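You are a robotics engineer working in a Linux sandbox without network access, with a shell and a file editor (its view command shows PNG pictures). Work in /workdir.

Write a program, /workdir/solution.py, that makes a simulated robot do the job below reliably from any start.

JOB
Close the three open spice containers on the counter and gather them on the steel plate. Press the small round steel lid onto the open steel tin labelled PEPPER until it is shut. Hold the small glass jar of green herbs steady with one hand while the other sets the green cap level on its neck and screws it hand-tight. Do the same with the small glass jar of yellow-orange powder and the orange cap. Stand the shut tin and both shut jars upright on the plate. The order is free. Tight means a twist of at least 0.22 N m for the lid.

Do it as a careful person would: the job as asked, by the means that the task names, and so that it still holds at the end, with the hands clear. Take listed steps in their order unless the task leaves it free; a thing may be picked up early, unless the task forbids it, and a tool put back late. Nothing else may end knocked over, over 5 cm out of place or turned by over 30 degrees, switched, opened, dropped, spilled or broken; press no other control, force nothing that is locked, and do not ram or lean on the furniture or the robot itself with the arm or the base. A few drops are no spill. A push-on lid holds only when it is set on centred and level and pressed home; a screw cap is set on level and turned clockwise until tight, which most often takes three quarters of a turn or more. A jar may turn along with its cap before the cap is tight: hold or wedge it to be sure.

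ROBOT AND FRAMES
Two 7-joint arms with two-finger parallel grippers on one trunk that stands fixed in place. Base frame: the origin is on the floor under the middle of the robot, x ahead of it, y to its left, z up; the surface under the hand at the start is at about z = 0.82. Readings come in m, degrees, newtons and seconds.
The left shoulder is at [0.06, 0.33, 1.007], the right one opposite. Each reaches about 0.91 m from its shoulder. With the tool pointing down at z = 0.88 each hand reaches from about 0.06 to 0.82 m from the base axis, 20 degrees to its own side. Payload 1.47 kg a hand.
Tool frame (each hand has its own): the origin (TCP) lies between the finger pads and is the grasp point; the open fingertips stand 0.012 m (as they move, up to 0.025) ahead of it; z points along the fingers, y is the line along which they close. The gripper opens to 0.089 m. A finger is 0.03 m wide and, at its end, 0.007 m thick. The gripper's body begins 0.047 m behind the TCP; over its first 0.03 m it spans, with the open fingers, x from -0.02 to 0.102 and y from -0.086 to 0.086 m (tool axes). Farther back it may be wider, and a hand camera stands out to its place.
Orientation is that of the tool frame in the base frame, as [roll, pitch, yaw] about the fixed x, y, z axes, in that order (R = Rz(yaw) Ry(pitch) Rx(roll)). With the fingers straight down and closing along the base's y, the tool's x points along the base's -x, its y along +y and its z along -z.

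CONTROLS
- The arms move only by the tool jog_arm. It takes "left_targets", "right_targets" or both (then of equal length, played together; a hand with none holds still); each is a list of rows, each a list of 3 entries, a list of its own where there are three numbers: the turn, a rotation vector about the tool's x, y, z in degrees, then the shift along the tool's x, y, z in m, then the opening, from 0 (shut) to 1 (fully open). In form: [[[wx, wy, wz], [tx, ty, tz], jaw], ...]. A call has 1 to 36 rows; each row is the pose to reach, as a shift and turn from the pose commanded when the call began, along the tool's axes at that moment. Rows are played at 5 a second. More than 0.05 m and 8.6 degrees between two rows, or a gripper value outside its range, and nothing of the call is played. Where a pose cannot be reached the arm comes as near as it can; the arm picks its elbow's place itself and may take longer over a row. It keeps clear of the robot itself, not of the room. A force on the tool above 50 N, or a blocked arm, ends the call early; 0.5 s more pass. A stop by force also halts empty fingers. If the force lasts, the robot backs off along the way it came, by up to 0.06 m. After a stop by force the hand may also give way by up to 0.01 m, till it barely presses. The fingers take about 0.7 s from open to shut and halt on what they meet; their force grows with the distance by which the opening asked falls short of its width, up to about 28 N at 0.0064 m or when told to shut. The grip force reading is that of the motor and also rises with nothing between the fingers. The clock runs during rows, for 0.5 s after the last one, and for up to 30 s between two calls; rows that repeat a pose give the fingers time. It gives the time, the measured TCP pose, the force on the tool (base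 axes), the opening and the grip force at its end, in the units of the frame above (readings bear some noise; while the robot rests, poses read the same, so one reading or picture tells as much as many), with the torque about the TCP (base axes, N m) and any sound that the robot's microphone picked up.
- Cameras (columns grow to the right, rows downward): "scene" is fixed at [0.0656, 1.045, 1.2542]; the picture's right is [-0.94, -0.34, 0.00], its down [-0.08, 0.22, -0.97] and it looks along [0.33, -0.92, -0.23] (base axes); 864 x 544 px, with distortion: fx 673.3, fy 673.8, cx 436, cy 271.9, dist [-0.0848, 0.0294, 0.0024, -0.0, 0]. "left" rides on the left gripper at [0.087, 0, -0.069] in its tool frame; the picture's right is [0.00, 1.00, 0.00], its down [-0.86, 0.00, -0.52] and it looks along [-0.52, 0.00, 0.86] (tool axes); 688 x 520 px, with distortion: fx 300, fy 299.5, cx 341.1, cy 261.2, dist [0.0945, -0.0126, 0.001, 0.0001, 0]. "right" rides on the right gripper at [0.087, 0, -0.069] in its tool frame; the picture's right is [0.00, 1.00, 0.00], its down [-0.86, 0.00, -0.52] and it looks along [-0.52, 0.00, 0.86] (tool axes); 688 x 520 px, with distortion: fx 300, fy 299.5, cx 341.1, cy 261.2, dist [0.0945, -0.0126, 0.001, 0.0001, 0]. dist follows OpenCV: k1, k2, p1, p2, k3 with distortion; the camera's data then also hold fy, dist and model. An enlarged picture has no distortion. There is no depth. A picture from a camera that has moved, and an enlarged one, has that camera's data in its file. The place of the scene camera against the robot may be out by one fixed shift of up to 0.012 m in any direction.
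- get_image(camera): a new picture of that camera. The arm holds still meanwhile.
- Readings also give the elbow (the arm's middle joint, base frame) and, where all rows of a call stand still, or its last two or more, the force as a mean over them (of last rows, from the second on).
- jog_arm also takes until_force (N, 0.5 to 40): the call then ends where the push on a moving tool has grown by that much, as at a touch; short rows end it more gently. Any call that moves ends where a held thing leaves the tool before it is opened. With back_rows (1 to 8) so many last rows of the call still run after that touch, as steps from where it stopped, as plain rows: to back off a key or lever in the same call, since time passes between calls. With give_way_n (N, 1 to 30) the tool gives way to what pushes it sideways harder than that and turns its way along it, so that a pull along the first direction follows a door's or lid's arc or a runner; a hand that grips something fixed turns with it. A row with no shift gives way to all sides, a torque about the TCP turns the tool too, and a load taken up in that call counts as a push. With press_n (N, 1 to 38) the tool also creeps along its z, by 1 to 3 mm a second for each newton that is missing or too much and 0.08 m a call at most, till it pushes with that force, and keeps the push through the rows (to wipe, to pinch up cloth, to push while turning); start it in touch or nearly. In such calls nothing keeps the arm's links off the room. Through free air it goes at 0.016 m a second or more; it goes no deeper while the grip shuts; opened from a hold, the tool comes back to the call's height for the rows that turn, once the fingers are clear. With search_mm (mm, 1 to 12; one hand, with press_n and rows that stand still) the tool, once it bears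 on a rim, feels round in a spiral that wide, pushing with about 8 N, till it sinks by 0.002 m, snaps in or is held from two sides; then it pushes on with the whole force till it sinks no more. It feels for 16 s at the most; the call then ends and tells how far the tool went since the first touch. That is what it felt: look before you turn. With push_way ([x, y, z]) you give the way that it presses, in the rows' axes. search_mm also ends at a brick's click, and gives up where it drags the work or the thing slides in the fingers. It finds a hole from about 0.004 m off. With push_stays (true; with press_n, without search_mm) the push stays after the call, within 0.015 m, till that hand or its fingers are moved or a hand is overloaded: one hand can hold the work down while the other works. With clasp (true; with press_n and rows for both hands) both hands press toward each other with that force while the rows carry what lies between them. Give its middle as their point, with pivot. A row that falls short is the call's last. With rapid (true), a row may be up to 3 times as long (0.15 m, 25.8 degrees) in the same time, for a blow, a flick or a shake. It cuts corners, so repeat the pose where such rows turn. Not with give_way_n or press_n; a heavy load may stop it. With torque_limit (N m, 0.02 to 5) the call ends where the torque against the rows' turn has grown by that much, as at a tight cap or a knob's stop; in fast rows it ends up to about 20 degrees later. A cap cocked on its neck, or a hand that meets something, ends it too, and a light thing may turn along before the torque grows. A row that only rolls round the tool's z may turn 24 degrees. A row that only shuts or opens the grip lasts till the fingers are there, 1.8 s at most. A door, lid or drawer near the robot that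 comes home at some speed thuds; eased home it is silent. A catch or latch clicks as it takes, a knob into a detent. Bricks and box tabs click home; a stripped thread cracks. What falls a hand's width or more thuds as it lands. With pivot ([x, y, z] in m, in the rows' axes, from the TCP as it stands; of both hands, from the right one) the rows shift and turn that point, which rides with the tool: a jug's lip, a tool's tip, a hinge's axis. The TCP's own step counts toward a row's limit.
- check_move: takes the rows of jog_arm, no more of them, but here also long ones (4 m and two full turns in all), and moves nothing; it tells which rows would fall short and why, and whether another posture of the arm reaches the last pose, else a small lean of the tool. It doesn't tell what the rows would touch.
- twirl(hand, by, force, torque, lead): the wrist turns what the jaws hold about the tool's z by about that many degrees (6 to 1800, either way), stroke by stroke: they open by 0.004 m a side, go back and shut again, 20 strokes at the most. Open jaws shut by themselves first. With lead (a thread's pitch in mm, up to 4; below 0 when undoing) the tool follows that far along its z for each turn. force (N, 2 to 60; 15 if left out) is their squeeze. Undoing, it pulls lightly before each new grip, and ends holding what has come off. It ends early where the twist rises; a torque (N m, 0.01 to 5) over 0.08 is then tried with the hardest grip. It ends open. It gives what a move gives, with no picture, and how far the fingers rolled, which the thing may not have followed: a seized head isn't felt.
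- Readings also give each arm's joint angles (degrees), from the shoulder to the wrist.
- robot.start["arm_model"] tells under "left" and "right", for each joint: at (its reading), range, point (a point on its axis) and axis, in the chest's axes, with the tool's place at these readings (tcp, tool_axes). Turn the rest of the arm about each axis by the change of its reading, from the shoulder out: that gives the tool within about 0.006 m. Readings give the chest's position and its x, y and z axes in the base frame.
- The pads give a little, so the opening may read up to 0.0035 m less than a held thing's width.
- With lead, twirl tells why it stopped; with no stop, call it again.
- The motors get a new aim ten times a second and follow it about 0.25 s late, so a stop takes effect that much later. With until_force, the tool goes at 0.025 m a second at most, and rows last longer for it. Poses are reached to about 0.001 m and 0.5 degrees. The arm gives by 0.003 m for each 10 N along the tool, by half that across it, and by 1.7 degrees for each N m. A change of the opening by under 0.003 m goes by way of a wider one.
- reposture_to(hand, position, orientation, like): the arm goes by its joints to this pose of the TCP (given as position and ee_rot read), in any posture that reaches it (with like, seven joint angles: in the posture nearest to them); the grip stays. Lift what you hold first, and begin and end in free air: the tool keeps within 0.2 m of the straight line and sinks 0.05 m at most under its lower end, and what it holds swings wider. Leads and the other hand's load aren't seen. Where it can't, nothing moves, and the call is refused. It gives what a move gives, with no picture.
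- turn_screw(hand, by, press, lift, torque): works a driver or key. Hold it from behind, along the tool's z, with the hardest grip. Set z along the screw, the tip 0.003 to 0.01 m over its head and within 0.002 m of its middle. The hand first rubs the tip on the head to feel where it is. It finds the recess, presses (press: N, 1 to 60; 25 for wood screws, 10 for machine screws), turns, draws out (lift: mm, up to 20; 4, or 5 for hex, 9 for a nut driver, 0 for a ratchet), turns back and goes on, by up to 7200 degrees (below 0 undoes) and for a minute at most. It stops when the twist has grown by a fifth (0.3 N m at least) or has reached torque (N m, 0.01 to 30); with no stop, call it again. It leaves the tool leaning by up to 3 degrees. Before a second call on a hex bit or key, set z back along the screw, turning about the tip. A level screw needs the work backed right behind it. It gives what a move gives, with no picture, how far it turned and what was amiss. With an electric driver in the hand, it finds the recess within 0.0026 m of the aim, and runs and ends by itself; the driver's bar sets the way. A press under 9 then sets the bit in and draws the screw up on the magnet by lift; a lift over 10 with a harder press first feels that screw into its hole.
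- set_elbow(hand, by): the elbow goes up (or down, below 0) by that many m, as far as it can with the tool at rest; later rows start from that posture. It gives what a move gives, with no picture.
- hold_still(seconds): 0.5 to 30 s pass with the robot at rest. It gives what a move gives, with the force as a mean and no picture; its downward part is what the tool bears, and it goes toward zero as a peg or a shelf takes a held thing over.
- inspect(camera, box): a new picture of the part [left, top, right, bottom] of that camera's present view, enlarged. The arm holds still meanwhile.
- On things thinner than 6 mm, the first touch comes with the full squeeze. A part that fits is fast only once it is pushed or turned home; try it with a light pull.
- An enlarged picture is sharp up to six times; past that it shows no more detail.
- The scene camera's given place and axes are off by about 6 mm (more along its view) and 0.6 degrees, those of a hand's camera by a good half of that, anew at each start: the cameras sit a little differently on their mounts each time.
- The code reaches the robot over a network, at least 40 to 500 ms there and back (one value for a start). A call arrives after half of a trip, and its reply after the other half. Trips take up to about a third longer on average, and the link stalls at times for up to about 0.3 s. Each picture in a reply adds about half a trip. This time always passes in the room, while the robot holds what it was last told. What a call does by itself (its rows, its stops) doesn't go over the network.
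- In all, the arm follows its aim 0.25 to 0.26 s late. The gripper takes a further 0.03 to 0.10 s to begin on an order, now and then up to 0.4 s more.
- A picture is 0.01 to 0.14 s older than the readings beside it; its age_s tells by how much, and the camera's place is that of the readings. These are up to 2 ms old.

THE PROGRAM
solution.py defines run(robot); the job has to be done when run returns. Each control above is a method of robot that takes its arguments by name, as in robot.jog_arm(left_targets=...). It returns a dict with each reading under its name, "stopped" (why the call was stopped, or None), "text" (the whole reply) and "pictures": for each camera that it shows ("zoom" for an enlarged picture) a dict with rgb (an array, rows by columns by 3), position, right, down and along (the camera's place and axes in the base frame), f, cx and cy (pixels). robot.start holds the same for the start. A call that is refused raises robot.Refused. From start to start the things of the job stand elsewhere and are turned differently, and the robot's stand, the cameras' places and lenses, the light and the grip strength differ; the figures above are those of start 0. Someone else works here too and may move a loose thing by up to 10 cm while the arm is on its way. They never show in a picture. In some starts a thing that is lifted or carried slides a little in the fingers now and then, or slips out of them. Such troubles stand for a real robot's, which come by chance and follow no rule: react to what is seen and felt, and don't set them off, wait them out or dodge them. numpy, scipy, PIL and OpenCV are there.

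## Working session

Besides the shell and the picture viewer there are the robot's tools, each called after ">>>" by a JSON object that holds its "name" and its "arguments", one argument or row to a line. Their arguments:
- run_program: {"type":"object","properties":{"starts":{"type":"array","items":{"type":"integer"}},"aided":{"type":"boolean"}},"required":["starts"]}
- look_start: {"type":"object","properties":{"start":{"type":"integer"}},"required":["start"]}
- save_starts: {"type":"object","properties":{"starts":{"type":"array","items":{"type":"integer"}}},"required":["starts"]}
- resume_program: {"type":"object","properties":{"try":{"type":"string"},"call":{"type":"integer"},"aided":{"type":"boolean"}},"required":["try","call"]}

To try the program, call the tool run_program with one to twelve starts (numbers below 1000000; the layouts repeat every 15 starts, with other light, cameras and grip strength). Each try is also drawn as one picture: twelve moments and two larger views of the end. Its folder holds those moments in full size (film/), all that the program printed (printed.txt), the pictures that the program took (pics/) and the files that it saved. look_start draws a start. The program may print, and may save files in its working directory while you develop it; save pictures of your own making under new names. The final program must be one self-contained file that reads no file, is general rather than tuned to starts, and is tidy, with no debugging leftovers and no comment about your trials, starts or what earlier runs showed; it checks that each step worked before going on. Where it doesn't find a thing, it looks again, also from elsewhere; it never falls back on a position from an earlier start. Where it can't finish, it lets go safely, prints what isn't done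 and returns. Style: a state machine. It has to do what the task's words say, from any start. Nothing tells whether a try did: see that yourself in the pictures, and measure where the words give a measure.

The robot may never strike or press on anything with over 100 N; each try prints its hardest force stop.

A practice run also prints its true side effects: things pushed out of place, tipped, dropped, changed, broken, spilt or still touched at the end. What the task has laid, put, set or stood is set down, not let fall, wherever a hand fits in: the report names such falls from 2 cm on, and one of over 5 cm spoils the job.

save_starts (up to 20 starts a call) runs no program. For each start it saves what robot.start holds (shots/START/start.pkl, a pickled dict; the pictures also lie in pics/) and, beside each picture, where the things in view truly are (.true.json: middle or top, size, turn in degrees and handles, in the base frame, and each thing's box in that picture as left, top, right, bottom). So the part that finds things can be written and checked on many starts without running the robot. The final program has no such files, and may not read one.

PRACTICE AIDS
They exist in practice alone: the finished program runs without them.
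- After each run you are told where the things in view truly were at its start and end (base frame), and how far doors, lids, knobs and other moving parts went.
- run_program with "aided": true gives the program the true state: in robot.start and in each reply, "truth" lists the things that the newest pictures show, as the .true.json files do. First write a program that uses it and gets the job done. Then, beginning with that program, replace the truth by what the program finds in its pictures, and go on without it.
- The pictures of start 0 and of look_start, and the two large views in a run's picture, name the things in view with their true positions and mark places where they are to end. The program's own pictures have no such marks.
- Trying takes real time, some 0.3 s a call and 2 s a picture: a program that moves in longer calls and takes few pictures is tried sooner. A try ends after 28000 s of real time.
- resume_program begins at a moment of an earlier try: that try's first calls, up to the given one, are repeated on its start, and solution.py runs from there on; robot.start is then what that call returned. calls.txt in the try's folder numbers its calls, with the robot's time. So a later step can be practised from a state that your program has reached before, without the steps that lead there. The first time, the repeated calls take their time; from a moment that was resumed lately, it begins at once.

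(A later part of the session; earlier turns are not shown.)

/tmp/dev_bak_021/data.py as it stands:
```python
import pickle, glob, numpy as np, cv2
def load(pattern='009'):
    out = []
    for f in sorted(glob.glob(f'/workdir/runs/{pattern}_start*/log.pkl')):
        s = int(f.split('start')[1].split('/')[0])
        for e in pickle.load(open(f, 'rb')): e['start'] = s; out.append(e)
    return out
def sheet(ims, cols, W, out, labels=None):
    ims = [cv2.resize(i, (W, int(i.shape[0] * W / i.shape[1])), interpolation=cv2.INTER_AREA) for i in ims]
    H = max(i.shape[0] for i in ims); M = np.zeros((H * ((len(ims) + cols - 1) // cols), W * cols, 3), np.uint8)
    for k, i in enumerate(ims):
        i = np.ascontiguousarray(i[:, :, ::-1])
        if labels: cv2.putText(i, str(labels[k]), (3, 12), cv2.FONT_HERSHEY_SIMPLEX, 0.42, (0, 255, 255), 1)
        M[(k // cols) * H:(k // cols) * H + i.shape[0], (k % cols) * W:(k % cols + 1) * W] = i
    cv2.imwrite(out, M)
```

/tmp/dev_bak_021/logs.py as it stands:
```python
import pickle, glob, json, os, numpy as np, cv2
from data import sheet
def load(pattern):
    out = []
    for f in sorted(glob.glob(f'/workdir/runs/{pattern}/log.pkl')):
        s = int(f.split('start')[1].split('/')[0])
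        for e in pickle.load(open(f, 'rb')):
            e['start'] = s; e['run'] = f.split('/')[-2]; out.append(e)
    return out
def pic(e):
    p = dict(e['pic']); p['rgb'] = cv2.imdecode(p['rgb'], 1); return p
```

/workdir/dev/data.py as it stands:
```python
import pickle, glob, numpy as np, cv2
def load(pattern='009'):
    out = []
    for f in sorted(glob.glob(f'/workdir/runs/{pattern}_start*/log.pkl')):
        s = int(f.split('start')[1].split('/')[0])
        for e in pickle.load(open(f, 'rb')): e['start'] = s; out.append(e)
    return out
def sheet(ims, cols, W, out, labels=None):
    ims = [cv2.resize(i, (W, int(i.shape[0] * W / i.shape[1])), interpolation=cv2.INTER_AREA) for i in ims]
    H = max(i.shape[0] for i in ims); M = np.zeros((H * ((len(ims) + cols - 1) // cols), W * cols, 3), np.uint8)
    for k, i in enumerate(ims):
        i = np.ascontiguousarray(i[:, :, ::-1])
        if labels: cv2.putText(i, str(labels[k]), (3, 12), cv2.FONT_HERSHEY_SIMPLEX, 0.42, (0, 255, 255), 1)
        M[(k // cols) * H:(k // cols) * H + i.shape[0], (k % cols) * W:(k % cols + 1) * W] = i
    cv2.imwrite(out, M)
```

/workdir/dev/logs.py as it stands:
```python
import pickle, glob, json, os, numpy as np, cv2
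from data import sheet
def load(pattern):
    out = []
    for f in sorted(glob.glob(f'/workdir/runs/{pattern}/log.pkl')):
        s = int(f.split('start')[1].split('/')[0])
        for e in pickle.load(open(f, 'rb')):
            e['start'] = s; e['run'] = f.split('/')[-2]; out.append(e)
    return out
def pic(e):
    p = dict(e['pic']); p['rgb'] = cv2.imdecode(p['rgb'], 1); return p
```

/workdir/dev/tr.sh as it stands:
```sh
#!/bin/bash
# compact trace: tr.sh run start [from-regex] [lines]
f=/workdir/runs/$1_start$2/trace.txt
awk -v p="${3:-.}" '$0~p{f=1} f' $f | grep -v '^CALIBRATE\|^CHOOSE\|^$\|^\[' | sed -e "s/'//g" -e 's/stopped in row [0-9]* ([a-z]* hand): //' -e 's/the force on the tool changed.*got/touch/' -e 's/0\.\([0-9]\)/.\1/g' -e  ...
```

```bash
cd /workdir/dev; ./tr.sh 023 0 GAUGE 90 170
```

```text
GAUGE call 32 t 46.0 tin
   measure call 35 l tin/tin xy [.4295 .1156] moved 2.4 rise -.3 shown .90  ERR [ .5 -.4] z .857 tilt 0 yaw 174.0
   flats tin -5.6 ERR .4
FETCH call 53 t 72.4 tin
   measure call 58 l lid/lid xy [.4999 .2697] moved 2.0 rise -.0 shown 1.00  ERR [-.1 -.3] z .827 tilt 0 yaw -9.0
   flats lid -15.1 ERR -.1
   way lid l dip 90 az -15>-51 lifts 0 46 89 89 89 (.0s)
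     call 81 l [.4902, .2483, .8464] F [1.0, .9, .9] w .0758 touch 
  TROUBLE the lid has slid down in the fingers call 81 {left: ([.4902, .2483, .8464], .0758), right: ([.3599, -.5, 1.1495], .089)}
RECOVER call 81 t 107.2 tin
     call 86 l [.4911, .2475, .8467] F [.3, .2, .8] w .0758 touch 
SURVEY call 91 t 118.4 tin
   identify {plate: [.688, .041], g jar: [.431, .003], o jar: [.441, -.295], tin: [.426, .116], lid: [.49, .248], g cap: [.547, .029], o cap: [.577, -.169]} False
   identify {plate: [.688, .041], g jar: [.431, -.003], o jar: [.44, -.29], tin: [.426, .116], lid: [.49, .249], g cap: [.546, .031], o cap: [.578, -.17]} True
GAUGE call 105 t 142.1 tin
   measure call 108 l tin/tin xy [.4287 .1149] moved 3.0 rise -.1 shown .91  ERR [-.3 -.1] z .857 tilt 0 yaw 174.0
   flats tin -51.1 ERR -.1
FETCH call 127 t 171.2 tin
   measure call 132 l lid/lid xy [.4914 .2478] moved 1.8 rise -.2 shown 1.00  ERR [-.6 -.2] z .827 tilt 0 yaw -95.0
   flats lid -19.7 ERR .3
   way lid l dip 90 az -20>-51 lifts 87 89 89 89 (.0s)
SET_LID call 162 t 213.5 tin
     call 164 l [.4211, .1237, .9188] F [.5, -1.3, 1.0] w .0765 touch 
     call 167 l [.4318, .1112, .9091] F [-.8, .1, .7] w .0765 touch 
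PRESS call 168 t 223.6 tin
   measure call 172 l tin/lid xy [.4312 .1115] moved 1.0 rise .5 shown .91  ERR [.2 .5] z .857 tilt 0 yaw 174.0
     call 176 l [.4305, .112, .9246] F [-.5, -.5, 1.7] w .0268 touch 
     call 177 l [.4314, .1118, .9228] F [-7.0, 3.6, 19.8] w .0277  [heard: snap]
GATHER call 180 t 237.6 tin
   measure call 182 l plate/plate xy [.6898 .0409] moved 1.9 rise .8 shown 1.00  ERR [-2.2 -.1] z .83 tilt 0 yaw -3.0
   measure call 185 l tin/lid xy [.4313 .111 ] moved .5 rise -.2 shown .97  ERR [-.7 -0. ] z .857 tilt 0 yaw 174.0
   way tin l dip 68 az -30>-22 lifts 0 28 32 34 34 34 34 (.0s)
   place check plate 4/.59 61/.25 142/.22
     call 208 l [.6917, .0765, .8883] F [.4, .8, -1.1] w .078 touch 
SURVEY call 210 t 28.5 tin
   identify {plate: [.689, .041], g jar: [.431, -.002], o jar: [.443, -.288], tin: [.691, .077, .824], g cap: [.548, .029], o cap: [.577, -.169]} True
SIGHT call 219 t 292.2 g jar
   measure call 224 r g jar/g jar xy [ .4335 -.0054] moved 3.9 rise -2.2 shown .82  ERR [-.5 -.4] z .87 tilt 0 yaw 179.0
FETCH call 224 t 298.2 g jar
   measure call 227 r g cap/g cap xy [.5499 .0294] moved 2.2 rise -2.7 shown 1.00  ERR [-.1 -.6] z .829 tilt 0 yaw -9.0
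   way g cap r dip 90 az -14>-37 lifts 34 0 42 114 114 (.0s)
HOLD call 245 t 325.4 g jar
   place check g jar 2/.79 12/.55 23/.31
SET_CAP call 251 t 34.7 g jar
     call 253 r [.4333, -.0048, .9357] F [-.1, -.8, .9] w .0388 touch 
SCREW call 253 t 345.4 g jar
GATHER call 300 t 407.4 g jar
   measure call 307 l plate/plate xy [.6901 .0408] moved 1.6 rise 1.1 shown 1.00  ERR [-1.9 -.2] z .83 tilt 0 yaw -3.0
   measure call 307 l tin/lid xy [.691  .0763] moved .4 rise -12.7 shown .48  ERR [-0.  -.7] z .861 tilt 0 yaw -177.0
   measure call 312 l g jar/g cap xy [ .4328 -.006 ] moved .9 rise -2.3 shown .93  ERR [-1.2 -1. ] z .87 tilt 0 yaw 179.0
   way g jar l dip 68 az -42>-66 lifts 0 0 0 34 34 34 34 0 (.0s)
   place check plate 4/.56 122/.24 126/.20
     call 337 l [.7278, .01, .8984] F [1.3, .0, -.1] w .0416 touch 
SURVEY call 339 t 46.1 g jar
   identify {plate: [.688, .041], g jar: [.724, .01, .824], o jar: [.433, -.297], tin: [.691, .076, .824], o cap: [.577, -.171]} True
SIGHT call 348 t 472.9 o jar
   measure call 351 r o jar/o jar xy [ .4424 -.2896] moved 11.3 rise .3 shown .80  ERR [-.6 -.6] z .87 tilt 0 yaw -103.0
FETCH call 351 t 476.3 o jar
   measure call 354 r o cap/o cap xy [ .5801 -.1708] moved 2.9 rise -.5 shown .99  ERR [ .1 -.8] z .829 tilt 0 yaw -9.0
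   way o cap r dip 90 az 17>-53 lifts 0 0 62 114 114 (.0s)
HOLD call 368 t 499.9 o jar
   place check o jar 8/.78 16/.43 18/.42
SET_CAP call 374 t 515.1 o jar
     call 376 r [.4426, -.2904, .9461] F [-.2, -.1, .4] w .0387 touch 
     call 377 r [.438, -.2901, .9345] F [-.1, -1.1, 11.7] w .0387  [the right tool went since the first touch: [-.0049, -.0007, .0]]
SCREW call 377 t 536.5 o jar
GATHER call 423 t 597.2 o jar
   measure call 429 l plate/plate xy [.6901 .0409] moved 2.5 rise 1.0 shown .92  ERR [-1.9 -.1] z .83 tilt 0 yaw -3.0
   measure call 429 l tin/lid xy [.691  .0763] moved .1 rise -13.0 shown .47  ERR [-0.  -.7] z .861 tilt 0 yaw -177.0
   measure call 429 l g jar/g cap xy [.7278 .0081] moved 4.0 rise -1.8 shown .75  ERR [-.2 -.9] z .874 tilt 0 yaw 159.0
   measure call 434 r o jar/o cap xy [ .4415 -.2906] moved 1.3 rise -17.1 shown .75  ERR [-.5 -1.6] z .87 tilt 0 yaw -103.0
   way o jar r dip 68 az -24>40 lifts 0 0 0 0 0 0 34 34 39 (.0s)
   place check plate 1/.62 100/.28 97/.28
     call 463 r [.653, .0107, .8972] F [.4, -.1, 1.1] w .042 touch 
SURVEY call 465 t 655.0 o jar
   identify {plate: [.686, .041], g jar: [.725, .009, .824], o jar: [.644, .014, .824], tin: [.691, .076, .824]} True
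REVIEW call 472 t 661.6 
   measure call 476 l plate/plate xy [.691  .0409] moved 4.6 rise 1.4 shown .91  ERR [-1.  -.1] z .83 tilt 0 yaw -3.0
   measure call 476 l tin/lid xy [.6918 .0765] moved .8 rise -12.4 shown .54  ERR [ .8 -.5] z .861 tilt 0 yaw -177.0
   measure call 476 l g jar/g cap xy [.7287 .0081] moved 3.7 rise -9.8 shown .64  ERR [ .7 -.9] z .874 tilt 0 yaw 159.0
   measure call 476 l o jar/o cap xy [.6523 .0093] moved 9.2 rise -21.4 shown .70  ERR [-.7 -1.7] z .874 tilt 0 yaw -39.0
END t 671.6 calls 478 troubles 1 {left: array([.00169176, .00019739, .00325643]), right: array([ .00042691,  .00203769, -.00035442])}
```

View /workdir/runs/023_start0/film.png

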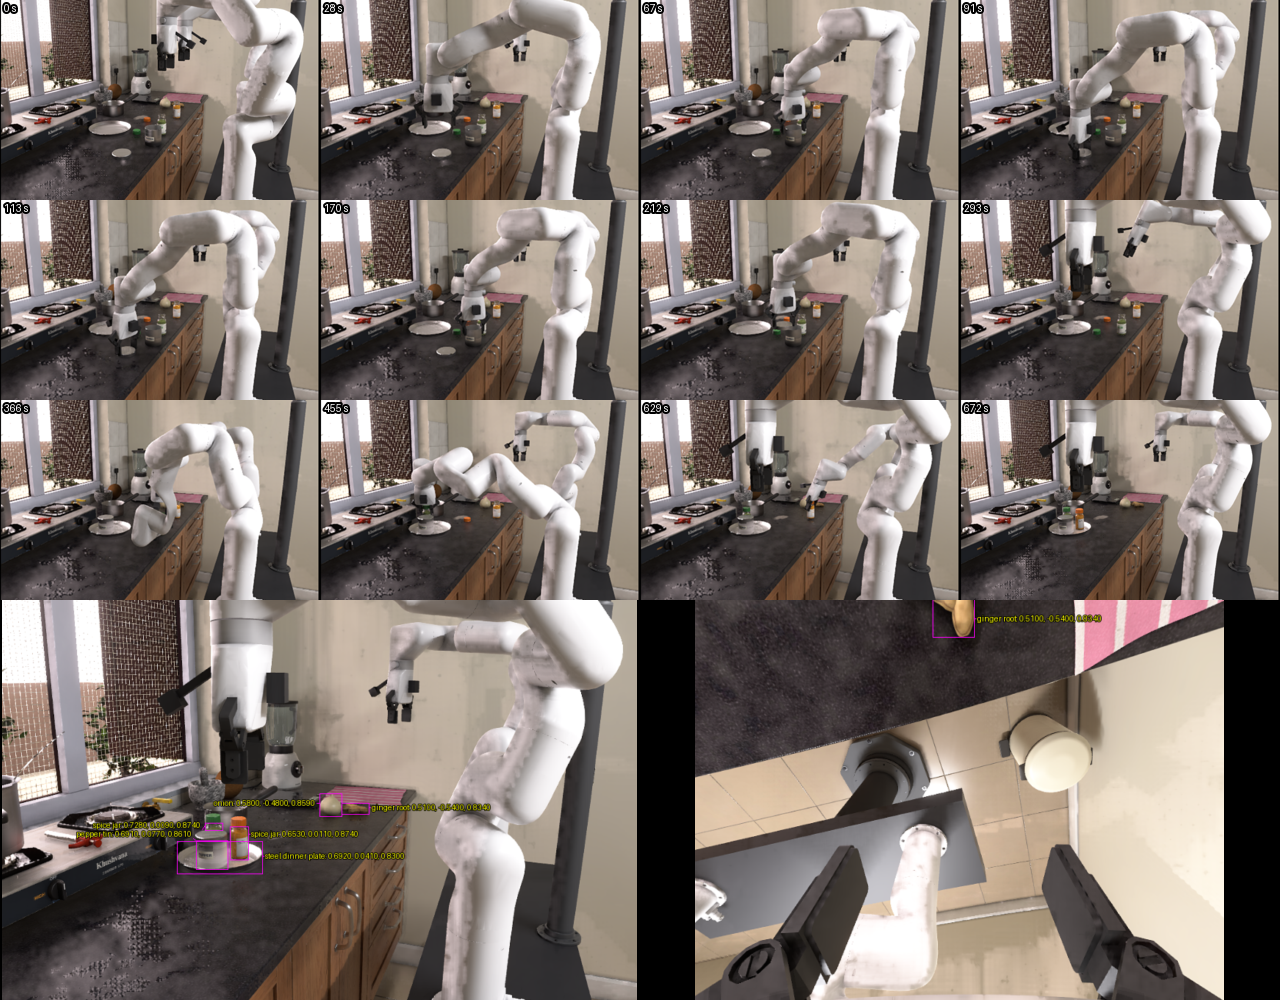

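>>> {"name": "run_program", "arguments": {
  "starts": [3,5,6,7,8,9,10,11,12,13,14],
  "aided": true
}}

```text
start 3: the program ran to its end; ended at 627 s after 380 calls; force stops 0; side effects: none; picture: runs/024_start3/film.png
truly, at the start (base frame, m): pepper tin middle [0.513, 0.161, 0.857], turned 25.0 degrees; steel dinner plate middle [0.69, 0.09, 0.83], turned -90.0 degrees; spice jar middle [0.591, -0.086, 0.87], turned 33.0 degrees; spice jar middle [0.549, -0.322, 0.87], turned -39.0 degrees; lid middle [0.58, -0.17, 0.829], turned -90.0 degrees; pepper tin lid middle [0.5, 0.27, 0.827], turned -90.0 degrees; lid middle [0.55, 0.03, 0.829], turned -90.0 degrees
truly, at the end (base frame, m): pepper tin middle [0.69, 0.124, 0.861], turned -2.0 degrees; steel dinner plate middle [0.69, 0.09, 0.83], turned -90.0 degrees; spice jar middle [0.728, 0.058, 0.874], turned 9.0 degrees; spice jar middle [0.652, 0.059, 0.874], turned 3.0 degrees; ginger root middle [0.51, -0.54, 0.834], turned -10.0 degrees
truly, parts that move: right burner knob turns from 0 (shut) to 180 (open) degrees: 0 at the start, 0 to 0 on the way, 0 at the end; lighter button slides from 0 (shut) to 14 (open) mm: -0 at the start, -0 to -0 on the way, -0 at the end; left burner knob turns from 0 (shut) to 180 (open) degrees: 0 at the start, 0 to 0 on the way, 0 at the end; kitchen scale tare button slides from 0 (shut) to 2 (open) mm: -0 at the start, -0 to -0 on the way, -0 at the end
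troubles 0

start 5: the program ran to its end; ended at 915 s after 621 calls; force stops 0; side effects: none; picture: runs/024_start5/film.png
truly, at the start (base frame, m): pepper tin middle [0.61, 0.302, 0.857], turned 66.0 degrees; steel dinner plate middle [0.69, 0.04, 0.83], turned -90.0 degrees; spice jar middle [0.474, -0.084, 0.87], turned -90.0 degrees; spice jar middle [0.547, -0.384, 0.87], turned 155.0 degrees; lid middle [0.55, -0.02, 0.829], turned -90.0 degrees; pepper tin lid middle [0.5, 0.22, 0.827], turned -90.0 degrees; lid middle [0.58, -0.22, 0.829], turned -90.0 degrees
truly, at the end (base frame, m): pepper tin middle [0.69, 0.075, 0.861], turned 49.0 degrees; steel dinner plate middle [0.69, 0.04, 0.83], turned -90.0 degrees; spice jar middle [0.726, 0.007, 0.874], turned -111.0 degrees; spice jar middle [0.652, 0.007, 0.874], turned -157.0 degrees; ginger root middle [0.51, -0.59, 0.834], turned -10.0 degrees; onion middle [0.58, -0.53, 0.859], turned -90.0 degrees; garlic bulb middle [0.61, -0.6, 0.846], turned -50.0 degrees
truly, parts that move: right burner knob turns from 0 (shut) to 180 (open) degrees: 0 at the start, 0 to 0 on the way, 0 at the end; lighter button slides from 0 (shut) to 14 (open) mm: -0 at the start, -0 to -0 on the way, -0 at the end; left burner knob turns from 0 (shut) to 180 (open) degrees: 0 at the start, 0 to 0 on the way, 0 at the end; right pot cupboard door turns from 0 (shut) to 108 (open) degrees: 0 at the start, 0 to 0 on the way, 0 at the end; left store cupboard door turns from 0 (shut) to 108 (open) degrees: 0 at the start, 0 to 0 on the way, 0 at the end; kitchen scale tare button slides from 0 (shut) to 2 (open) mm: -0 at the start, -0 to -0 on the way, -0 at the end; top right drawer unit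 drawer slides from 0 (shut) to 475 (open) mm: 0 at the start, 0 to 0 on the way, 0 at the end; right store cupboard door turns from 0 (shut) to 108 (open) degrees: 0 at the start, 0 to 0 on the way, 0 at the end
REVIEW: the tin is not where it was put
CHOOSE: cannot see the tin
MAKE_ROOM: the tin is not where it was seen
MAKE_ROOM: the tin is not where it was seen
MAKE_ROOM: the tin is not where it was seen
MAKE_ROOM: the tin is not where it was seen
CHOOSE: cannot see the tin
CHOOSE: cannot see the tin
Not done: the tin is not on the plate.
troubles 8

start 6: the program ran to its end; ended at 603 s after 392 calls; force stops 0; side effects: none; picture: runs/024_start6/film.png
truly, at the start (base frame, m): pepper tin middle [0.396, 0.102, 0.857], turned 43.0 degrees; steel dinner plate middle [0.64, 0.09, 0.83], turned -90.0 degrees; spice jar middle [0.516, -0.1, 0.87], turned 91.0 degrees; spice jar middle [0.487, -0.265, 0.87], turned 72.0 degrees; pepper tin lid middle [0.45, 0.27, 0.827], turned -90.0 degrees; lid middle [0.53, -0.17, 0.829], turned -90.0 degrees; lid middle [0.5, 0.03, 0.829], turned -90.0 degrees; onion middle [0.53, -0.48, 0.859], turned -90.0 degrees
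truly, at the end (base frame, m): pepper tin middle [0.641, 0.127, 0.861], turned 28.0 degrees; steel dinner plate middle [0.64, 0.09, 0.83], turned -90.0 degrees; spice jar middle [0.679, 0.058, 0.874], turned 68.0 degrees; spice jar middle [0.605, 0.059, 0.874], turned 109.0 degrees; ginger root middle [0.46, -0.54, 0.834], turned -10.0 degrees; onion middle [0.53, -0.48, 0.859], turned -90.0 degrees
truly, parts that move: right burner knob turns from 0 (shut) to 180 (open) degrees: 0 at the start, 0 to 0 on the way, 0 at the end; lighter button slides from 0 (shut) to 14 (open) mm: -0 at the start, -0 to -0 on the way, -0 at the end; left burner knob turns from 0 (shut) to 180 (open) degrees: 0 at the start, 0 to 0 on the way, 0 at the end; kitchen scale tare button slides from 0 (shut) to 2 (open) mm: -0 at the start, -0 to -0 on the way, -0 at the end
troubles 0

start 7: the program ran to its end; ended at 604 s after 374 calls; force stops 0; side effects: none; picture: runs/024_start7/film.png
truly, at the start (base frame, m): pepper tin middle [0.522, 0.315, 0.857], turned -3.0 degrees; steel dinner plate middle [0.64, 0.04, 0.83], turned -90.0 degrees; spice jar middle [0.498, -0.158, 0.87], turned -120.0 degrees; spice jar middle [0.464, -0.367, 0.87], turned -68.0 degrees; lid middle [0.53, -0.22, 0.829], turned -90.0 degrees; pepper tin lid middle [0.45, 0.22, 0.827], turned -90.0 degrees; lid middle [0.5, -0.02, 0.829], turned -90.0 degrees
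truly, at the end (base frame, m): pepper tin middle [0.641, 0.076, 0.861], turned -56.0 degrees; steel dinner plate middle [0.64, 0.04, 0.83], turned -90.0 degrees; spice jar middle [0.678, 0.009, 0.874], turned -131.0 degrees; spice jar middle [0.603, 0.011, 0.874], turned -28.0 degrees; onion middle [0.53, -0.53, 0.859], turned -90.0 degrees; ginger root middle [0.46, -0.59, 0.834], turned -10.0 degrees; garlic bulb middle [0.56, -0.6, 0.846], turned -50.0 degrees
truly, parts that move: right burner knob turns from 0 (shut) to 180 (open) degrees: 0 at the start, 0 to 0 on the way, 0 at the end; left burner knob turns from 0 (shut) to 180 (open) degrees: 0 at the start, 0 to 0 on the way, 0 at the end; right pot cupboard door turns from 0 (shut) to 108 (open) degrees: 0 at the start, 0 to 0 on the way, 0 at the end; left store cupboard door turns from 0 (shut) to 108 (open) degrees: 0 at the start, 0 to 0 on the way, 0 at the end; right store cupboard door turns from 0 (shut) to 108 (open) degrees: 0 at the start, 0 to 0 on the way, 0 at the end; kitchen scale tare button slides from 0 (shut) to 2 (open) mm: -0 at the start, -0 to -0 on the way, -0 at the end; top right drawer unit drawer slides from 0 (shut) to 475 (open) mm: 0 at the start, 0 to 0 on the way, 0 at the end
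troubles 0

start 8: the program ran to its end; ended at 1019 s after 635 calls; force stops 0; side effects: none; picture: runs/024_start8/film.png
truly, at the start (base frame, m): pepper tin middle [0.467, 0.142, 0.857], turned 43.0 degrees; steel dinner plate middle [0.64, 0.09, 0.83], turned -90.0 degrees; spice jar middle [0.363, 0.104, 0.87], turned -64.0 degrees; spice jar middle [0.592, -0.327, 0.87], turned 106.0 degrees; pepper tin lid middle [0.45, 0.27, 0.827], turned -90.0 degrees; lid middle [0.5, 0.03, 0.829], turned -90.0 degrees; lid middle [0.53, -0.17, 0.829], turned -90.0 degrees
truly, at the end (base frame, m): pepper tin middle [0.641, 0.128, 0.861], turned 19.0 degrees; steel dinner plate middle [0.64, 0.09, 0.83], turned -90.0 degrees; spice jar middle [0.679, 0.058, 0.874], turned -74.0 degrees; spice jar middle [0.602, 0.06, 0.874], turned 155.0 degrees; ginger root middle [0.46, -0.54, 0.834], turned -10.0 degrees; onion middle [0.53, -0.48, 0.859], turned -90.0 degrees; garlic bulb middle [0.56, -0.55, 0.846], turned -50.0 degrees
truly, parts that move: right burner knob turns from 0 (shut) to 180 (open) degrees: 0 at the start, 0 to 0 on the way, 0 at the end; lighter button slides from 0 (shut) to 14 (open) mm: -0 at the start, -0 to -0 on the way, -0 at the end; left burner knob turns from 0 (shut) to 180 (open) degrees: 0 at the start, 0 to 0 on the way, 0 at the end; left store cupboard door turns from 0 (shut) to 108 (open) degrees: 0 at the start, 0 to 0 on the way, 0 at the end; right pot cupboard door turns from 0 (shut) to 108 (open) degrees: 0 at the start, 0 to 0 on the way, 0 at the end; kitchen scale tare button slides from 0 (shut) to 2 (open) mm: -0 at the start, -0 to -0 on the way, -0 at the end; gas cock turns from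 0 (shut) to 90 (open) degrees: 90 at the start, 90 to 90 on the way, 90 at the end; right store cupboard door turns from 0 (shut) to 108 (open) degrees: 0 at the start, 0 to 0 on the way, 0 at the end
MAKE_ROOM: the tin is not where it was seen
MAKE_ROOM: the tin is not where it was seen
MAKE_ROOM: the tin is not where it was seen
CHOOSE: cannot see the tin
CHOOSE: cannot see the tin
MAKE_ROOM: the tin is not where it was seen
CHOOSE: cannot see the tin
CHOOSE: cannot see the tin
Not done: the tin is not on the plate.
troubles 8

start 9: the program ran to its end; ended at 584 s after 374 calls; force stops 0; side effects: none; picture: runs/024_start9/film.png
truly, at the start (base frame, m): pepper tin middle [0.393, 0.125, 0.857], turned 136.0 degrees; steel dinner plate middle [0.64, 0.09, 0.83], turned -90.0 degrees; spice jar middle [0.467, -0.084, 0.87], turned 36.0 degrees; spice jar middle [0.424, -0.294, 0.87], turned 28.0 degrees; lid middle [0.5, 0.03, 0.829], turned -90.0 degrees; lid middle [0.53, -0.17, 0.829], turned -90.0 degrees; pepper tin lid middle [0.45, 0.27, 0.827], turned -90.0 degrees
truly, at the end (base frame, m): pepper tin middle [0.639, 0.127, 0.861], turned 117.0 degrees; steel dinner plate middle [0.64, 0.09, 0.83], turned -90.0 degrees; spice jar middle [0.678, 0.058, 0.874], turned 17.0 degrees; spice jar middle [0.603, 0.06, 0.874], turned 61.0 degrees; ginger root middle [0.46, -0.54, 0.834], turned -10.0 degrees; onion middle [0.53, -0.48, 0.859], turned -90.0 degrees; garlic bulb middle [0.56, -0.55, 0.846], turned -50.0 degrees
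truly, parts that move: right burner knob turns from 0 (shut) to 180 (open) degrees: 0 at the start, 0 to 0 on the way, 0 at the end; lighter button slides from 0 (shut) to 14 (open) mm: -0 at the start, -0 to -0 on the way, -0 at the end; left burner knob turns from 0 (shut) to 180 (open) degrees: 0 at the start, 0 to 0 on the way, 0 at the end; kitchen scale tare button slides from 0 (shut) to 2 (open) mm: -0 at the start, -0 to -0 on the way, -0 at the end
troubles 0

start 10: the program ran to its end; ended at 867 s after 582 calls; force stops 0; side effects: none; picture: runs/024_start10/film.png
truly, at the start (base frame, m): pepper tin middle [0.511, 0.119, 0.857], turned 79.0 degrees; steel dinner plate middle [0.69, 0.09, 0.83], turned -90.0 degrees; spice jar middle [0.541, -0.068, 0.87], turned 32.0 degrees; spice jar middle [0.444, -0.314, 0.87], turned -70.0 degrees; lid middle [0.58, -0.17, 0.829], turned -90.0 degrees; lid middle [0.55, 0.03, 0.829], turned -90.0 degrees; pepper tin lid middle [0.5, 0.27, 0.827], turned -90.0 degrees
truly, at the end (base frame, m): pepper tin middle [0.691, 0.131, 0.861], turned 54.0 degrees; steel dinner plate middle [0.69, 0.09, 0.83], turned -90.0 degrees; spice jar middle [0.728, 0.057, 0.874], turned 49.0 degrees; spice jar middle [0.652, 0.056, 0.874], turned -39.0 degrees; ginger root middle [0.51, -0.54, 0.834], turned -10.0 degrees; onion middle [0.58, -0.48, 0.859], turned -90.0 degrees
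truly, parts that move: right burner knob turns from 0 (shut) to 180 (open) degrees: 0 at the start, 0 to 0 on the way, 0 at the end; lighter button slides from 0 (shut) to 14 (open) mm: -0 at the start, -0 to -0 on the way, -0 at the end; left burner knob turns from 0 (shut) to 180 (open) degrees: 0 at the start, 0 to 0 on the way, 0 at the end; left store cupboard door turns from 0 (shut) to 108 (open) degrees: 0 at the start, 0 to 0 on the way, 0 at the end; right pot cupboard door turns from 0 (shut) to 108 (open) degrees: 0 at the start, 0 to 0 on the way, 0 at the end; kitchen scale tare button slides from 0 (shut) to 2 (open) mm: -0 at the start, -0 to -0 on the way, -0 at the end; right store cupboard door turns from 0 (shut) to 108 (open) degrees: 0 at the start, 0 to 0 on the way, 0 at the end; top right drawer unit drawer slides from 0 (shut) to 475 (open) mm: 0 at the start, 0 to 0 on the way, 0 at the end
MAKE_ROOM: the tin is not where it was seen
MAKE_ROOM: the tin is not where it was seen
MAKE_ROOM: the tin is not where it was seen
CHOOSE: cannot see the tin
MAKE_ROOM: the tin is not where it was seen
CHOOSE: cannot see the tin
MAKE_ROOM: the tin is not where it was seen
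MAKE_ROOM: the tin is not where it was seen
Not done: the tin is not on the plate.
troubles 8

start 11: the program ran to its end; ended at 650 s after 425 calls; force stops 0; side effects: none; picture: runs/024_start11/film.png
truly, at the start (base frame, m): pepper tin middle [0.475, -0.13, 0.857], turned -151.0 degrees; steel dinner plate middle [0.69, 0.04, 0.83], turned -90.0 degrees; spice jar middle [0.413, 0.065, 0.87], turned -9.0 degrees; spice jar middle [0.514, -0.391, 0.87], turned -147.0 degrees; pepper tin lid middle [0.5, 0.22, 0.827], turned -90.0 degrees; lid middle [0.55, -0.02, 0.829], turned -90.0 degrees; lid middle [0.58, -0.22, 0.829], turned -90.0 degrees
truly, at the end (base frame, m): pepper tin middle [0.69, 0.077, 0.861], turned -144.0 degrees; steel dinner plate middle [0.69, 0.04, 0.83], turned -90.0 degrees; spice jar middle [0.728, 0.011, 0.874], turned -39.0 degrees; spice jar middle [0.653, 0.01, 0.874], turned -97.0 degrees; ginger root middle [0.51, -0.59, 0.834], turned -10.0 degrees; onion middle [0.58, -0.53, 0.859], turned -90.0 degrees; garlic bulb middle [0.61, -0.6, 0.846], turned -50.0 degrees
truly, parts that move: right burner knob turns from 0 (shut) to 180 (open) degrees: 0 at the start, 0 to 0 on the way, 0 at the end; lighter button slides from 0 (shut) to 14 (open) mm: -0 at the start, -0 to -0 on the way, -0 at the end; left burner knob turns from 0 (shut) to 180 (open) degrees: 0 at the start, 0 to 0 on the way, 0 at the end; left store cupboard door turns from 0 (shut) to 108 (open) degrees: 0 at the start, 0 to 0 on the way, 0 at the end; kitchen scale tare button slides from 0 (shut) to 2 (open) mm: -0 at the start, -0 to -0 on the way, -0 at the end; top right drawer unit drawer slides from 0 (shut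) to 475 (open) mm: 0 at the start, 0 to 0 on the way, 0 at the end
troubles 0

start 12: the program ran to its end; ended at 949 s after 656 calls; force stops 0; side effects: none; picture: runs/024_start12/film.png
truly, at the start (base frame, m): pepper tin middle [0.423, 0.089, 0.857], turned -114.0 degrees; steel dinner plate middle [0.64, 0.04, 0.83], turned -90.0 degrees; spice jar middle [0.554, -0.145, 0.87], turned -97.0 degrees; spice jar middle [0.422, -0.174, 0.87], turned 155.0 degrees; pepper tin lid middle [0.45, 0.22, 0.827], turned -90.0 degrees; lid middle [0.5, -0.02, 0.829], turned -90.0 degrees; lid middle [0.53, -0.22, 0.829], turned -90.0 degrees
truly, at the end (base frame, m): pepper tin middle [0.637, 0.081, 0.861], turned -136.0 degrees; steel dinner plate middle [0.64, 0.04, 0.83], turned -90.0 degrees; spice jar middle [0.681, 0.011, 0.874], turned -116.0 degrees; spice jar middle [0.602, 0.008, 0.874], turned 157.0 degrees; onion middle [0.53, -0.53, 0.859], turned -90.0 degrees; ginger root middle [0.46, -0.59, 0.834], turned -10.0 degrees; garlic bulb middle [0.56, -0.6, 0.846], turned -50.0 degrees
truly, parts that move: right burner knob turns from 0 (shut) to 180 (open) degrees: 0 at the start, 0 to 0 on the way, 0 at the end; lighter button slides from 0 (shut) to 14 (open) mm: -0 at the start, -0 to -0 on the way, -0 at the end; left burner knob turns from 0 (shut) to 180 (open) degrees: 0 at the start, 0 to 0 on the way, 0 at the end; left store cupboard door turns from 0 (shut) to 108 (open) degrees: 0 at the start, 0 to 0 on the way, 0 at the end; kitchen scale tare button slides from 0 (shut) to 2 (open) mm: -0 at the start, -0 to -0 on the way, -0 at the end; top right drawer unit drawer slides from 0 (shut) to 475 (open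) mm: 0 at the start, 0 to 0 on the way, 0 at the end; gas cock turns from 0 (shut) to 90 (open) degrees: 90 at the start, 90 to 90 on the way, 90 at the end; right store cupboard door turns from 0 (shut) to 108 (open) degrees: 0 at the start, 0 to 0 on the way, 0 at the end
GATHER: the tin is not where it was seen
GATHER: the tin is not where it was seen
GATHER: the tin is not where it was seen
GATHER: the tin is not where it was seen
CHOOSE: cannot see the tin
CHOOSE: cannot see the tin
CHOOSE: cannot see the tin
CHOOSE: cannot see the tin
Not done: the tin is not on the plate.
troubles 8

start 13: the program ran to its end; ended at 633 s after 395 calls; force stops 0; side effects: none; picture: runs/024_start13/film.png
truly, at the start (base frame, m): pepper tin middle [0.582, 0.083, 0.857], turned -34.0 degrees; steel dinner plate middle [0.638, 0.274, 0.83], turned 1.0 degrees; spice jar middle [0.379, 0.101, 0.87], turned 21.0 degrees; spice jar middle [0.353, -0.188, 0.87], turned -176.0 degrees; pepper tin lid middle [0.45, 0.32, 0.827], turned -90.0 degrees; lid middle [0.53, -0.12, 0.829], turned -90.0 degrees; lid middle [0.5, 0.08, 0.829], turned -90.0 degrees; right burner knob middle [0.766, 0.159, 0.873], turned to 0.0 degrees (shut 0.0, open 180.0)
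truly, at the end (base frame, m): pepper tin middle [0.637, 0.31, 0.861], turned 10.0 degrees; steel dinner plate middle [0.638, 0.274, 0.83], turned 1.0 degrees; spice jar middle [0.674, 0.243, 0.874], turned -2.0 degrees; spice jar middle [0.599, 0.243, 0.874], turned -107.0 degrees; ginger root middle [0.46, -0.49, 0.834], turned -10.0 degrees; onion middle [0.53, -0.43, 0.859], turned -90.0 degrees; lid middle [0.599, 0.243, 0.919], turned -5.0 degrees; pepper tin lid middle [0.637, 0.31, 0.895], turned -51.0 degrees; dish cloth middle [0.501, -0.771, 0.821], its own corners [[0.325, -0.635, 0.821], [0.365, -0.936, 0.821], [0.667, -0.902, 0.821], [0.627, -0.602, 0.821]], 100% lying open
truly, parts that move: right burner knob turns from 0 (shut) to 180 (open) degrees: 0 at the start, 0 to 0 on the way, 0 at the end; kitchen scale tare button slides from 0 (shut) to 2 (open) mm: -0 at the start, -0 to -0 on the way, -0 at the end; lighter button slides from 0 (shut) to 14 (open) mm: -0 at the start, -0 to -0 on the way, -0 at the end; left burner knob turns from 0 (shut) to 180 (open) degrees: 0 at the start, 0 to 0 on the way, 0 at the end
troubles 0

start 14: the program ran to its end; ended at 598 s after 406 calls; force stops 0; side effects: none; picture: runs/024_start14/film.png
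truly, at the start (base frame, m): pepper tin middle [0.559, 0.31, 0.857], turned -81.0 degrees; steel dinner plate middle [0.64, 0.14, 0.83], turned -90.0 degrees; spice jar middle [0.433, 0.01, 0.87], turned -103.0 degrees; spice jar middle [0.43, -0.139, 0.87], turned -36.0 degrees; pepper tin lid middle [0.45, 0.32, 0.827], turned -90.0 degrees; lid middle [0.53, -0.12, 0.829], turned -90.0 degrees; lid middle [0.5, 0.08, 0.829], turned -90.0 degrees; milk pan middle [0.75, -0.24, 0.869], turned -110.0 degrees
truly, at the end (base frame, m): pepper tin middle [0.642, 0.173, 0.861], turned -92.0 degrees; steel dinner plate middle [0.64, 0.14, 0.83], turned -90.0 degrees; spice jar middle [0.677, 0.106, 0.874], turned -122.0 degrees; spice jar middle [0.604, 0.106, 0.874], turned 33.0 degrees; ginger root middle [0.46, -0.49, 0.834], turned -10.0 degrees; onion middle [0.53, -0.43, 0.859], turned -90.0 degrees; garlic bulb middle [0.56, -0.5, 0.846], turned -50.0 degrees; kitchen scale tare button middle [0.644, -0.625, 0.839], slid to -0.0 (shut 0.0, open 0.002); dish cloth middle [0.501, -0.771, 0.821], its own corners [[0.325, -0.635, 0.821], [0.365, -0.936, 0.821], [0.667, -0.901, 0.821], [0.627, -0.601, 0.821]], 100% lying open
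truly, parts that move: right burner knob turns from 0 (shut) to 180 (open) degrees: 0 at the start, 0 to 0 on the way, 0 at the end; kitchen scale tare button slides from 0 (shut) to 2 (open) mm: -0 at the start, -0 to -0 on the way, -0 at the end; lighter button slides from 0 (shut) to 14 (open) mm: -0 at the start, -0 to -0 on the way, -0 at the end; left burner knob turns from 0 (shut) to 180 (open) degrees: 0 at the start, 0 to 0 on the way, 0 at the end; right pot cupboard door turns from 0 (shut) to 108 (open) degrees: 0 at the start, 0 to 0 on the way, 0 at the end; left store cupboard door turns from 0 (shut) to 108 (open) degrees: 0 at the start, 0 to 0 on the way, 0 at the end; right store cupboard door turns from 0 (shut) to 108 (open) degrees: 0 at the start, 0 to 0 on the way, 0 at the end
troubles 0
```

```bash
cd /workdir/dev; for s in 5 8 10 12; do echo == $s; grep -a 'tin/lid\|plate/plate\|TROUBLE\|identify\|^GATHER\|^REVIEW' ../runs/024_start$s/trace.txt | awk '/GATHER/{f=1} f' | sed -e "s/'//g" -e 's/0\.\([0-9]\)/.\1/g' -e 's/green/g/g; s/orange/o/g' | cut -c1-150 | awk '{print} /TROUBLE/{n++; if(n==1) exit}' | tail -9; done
```

```text
== 5
   identify {plate: [.689, .039], g jar: [.728, .005, .824], o jar: [.543, -.377], tin: [.691, .075, .824], o cap: [.58, -.222]} True
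GATHER call 384 t 573.4 o jar
   measure call 391 l plate/plate xy [.6892 .0386] moved .6 rise 1.0 shown .92  ERR [-.8 -1.4] z .83 tilt 0 yaw -9.0
   measure call 391 l tin/lid xy [.6911 .0747] moved .3 rise -11.9 shown .43  ERR [ 1.1 -.3] z .861 tilt 0 yaw 49.0
   identify {plate: [.689, .038], g jar: [.729, .005, .824], o jar: [.651, .008, .824], tin: [.691, .075, .824]} True
REVIEW call 435 t 643.9 
   measure call 441 l plate/plate xy [.6891 .0387] moved 1.0 rise 1.2 shown .91  ERR [-.9 -1.3] z .83 tilt 0 yaw -9.0
   measure call 441 l tin/lid xy [.712  .0756] moved 21.0 rise -1.9 shown .12 REJECTED  ERR [22.   .6] z .861 tilt 0 yaw 49.0
  TROUBLE the tin is not where it was put call 441 {left: ([.5783, .0893, 1.0619], .0884), right: ([.3599, -.5, 1.1499], .0887)}
== 8
   measure call 246 l plate/plate xy [.6403 .0903] moved 1.1 rise 1.6 shown 1.00  ERR [.3 .3] z .83 tilt 0 yaw -9.0
   measure call 246 l tin/lid xy [.6418 .1282] moved 1.2 rise -11.3 shown .50  ERR [.8 .2] z .861 tilt 0 yaw 19.0
   identify {plate: [.64, .09], g jar: [.681, .056, .824], o jar: [.587, -.318], tin: [.642, .128, .824], o cap: [.531, -.17]} True
GATHER call 384 t 622.6 o jar
   measure call 391 l plate/plate xy [.6402 .0902] moved .3 rise 1.4 shown .92  ERR [.2 .2] z .83 tilt 0 yaw -9.0
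   measure call 391 l tin/lid xy [.6417 .1282] moved .1 rise -11.7 shown .48  ERR [.7 .2] z .861 tilt 0 yaw 19.0
   identify {plate: [.639, .091], g jar: [.679, .057, .824], o jar: [.602, .065, .824], tin: [.531, -.447]} True
   measure call 446 r tin/lid xy [ .5382 -.4665] moved 21.1 rise 5.4 shown .15 REJECTED  ERR [-102.8 -594.5] z .861 tilt 0 yaw 19.0
  TROUBLE the tin is not where it was seen call 446 {left: ([.3604, .4999, 1.1498], .0884), right: ([.4765, -.4335, 1.034], .0886)}
== 10
GATHER call 102 t 145.5 tin
   measure call 104 l plate/plate xy [.6892 .0892] moved .8 rise 1.1 shown 1.00  ERR [-.8 -.8] z .83 tilt 0 yaw -9.0
   measure call 107 l tin/lid xy [.5177 .1153] moved .4 rise 1.0 shown 1.00  ERR [ .7 -.7] z .857 tilt 0 yaw 79.0
   identify {plate: [.689, .089], g jar: [.545, -.067], o jar: [.444, -.317], tin: [.575, -.45], g cap: [.549, .029], o cap: [.58, -.172]} True
   measure call 134 r tin/lid xy [ .5894 -.4692] moved 24.0 rise 2.4 shown .18 REJECTED  ERR [ -99.6 -596.2] z .861 tilt 0 yaw 56.0
  TROUBLE the tin is not where it was seen call 134 {left: ([.3599, .5001, 1.15], .0888), right: ([.5203, -.4362, 1.0317], .089)}
== 12
GATHER call 110 t 152.5 tin
   measure call 114 l plate/plate xy [.6401 .0399] moved 2.6 rise 1.5 shown 1.00  ERR [ .1 -.1] z .83 tilt 0 yaw -9.0
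   measure call 117 l tin/lid xy [.4296 .0885] moved .6 rise -.3 shown 1.00  ERR [.6 .5] z .857 tilt 0 yaw -114.0
   identify {plate: [.64, .041], g jar: [.555, -.141], o jar: [.427, -.171], tin: [.53, -.495], g cap: [.5, -.021], o cap: [.531, -.219]} True
GATHER call 145 t 197.8 tin
   measure call 149 l plate/plate xy [.6403 .04  ] moved .9 rise 1.8 shown 1.00  ERR [ .3 -0. ] z .83 tilt 0 yaw -9.0
   measure call 154 r tin/lid xy [ .5272 -.5139] moved 19.1 rise .7 shown .20 REJECTED  ERR [-114.8 -588.9] z .861 tilt 0 yaw -134.0
  TROUBLE the tin is not where it was seen call 154 {left: ([.36, .5001, 1.1501], .0888), right: ([.4335, -.4624, 1.0009], .0886)}
```

```bash
cd /workdir/dev; export PYTHONPATH=$PYTHONPATH:/workdir/dev; cat > /tmp/v.py <<'EOF'
from logs import *
ims = []
for s, n in ((5, 441), (5, 391), (8, 391), (3, None), (13, None), (9, None)):
    L = load(f'024_start{s}')
    e = [e for e in L if e['tag'] == 'locate plate' and (n is None or e['n'] == n)][-1]
    im = pic(e)['rgb']; h, w = im.shape[:2]; print(im.shape)
    ims.append(cv2.resize(im[:, (w - h) // 2:(w + h) // 2], (480, 480)))
cv2.imwrite('/tmp/a.png', np.vstack([np.hstack(ims[:3]), np.hstack(ims[3:])])[..., ::-1])
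EOF
python /tmp/v.py
```

```text
(516, 688, 3)
(516, 688, 3)
(516, 688, 3)
(516, 688, 3)
(516, 688, 3)
(516, 688, 3)
```

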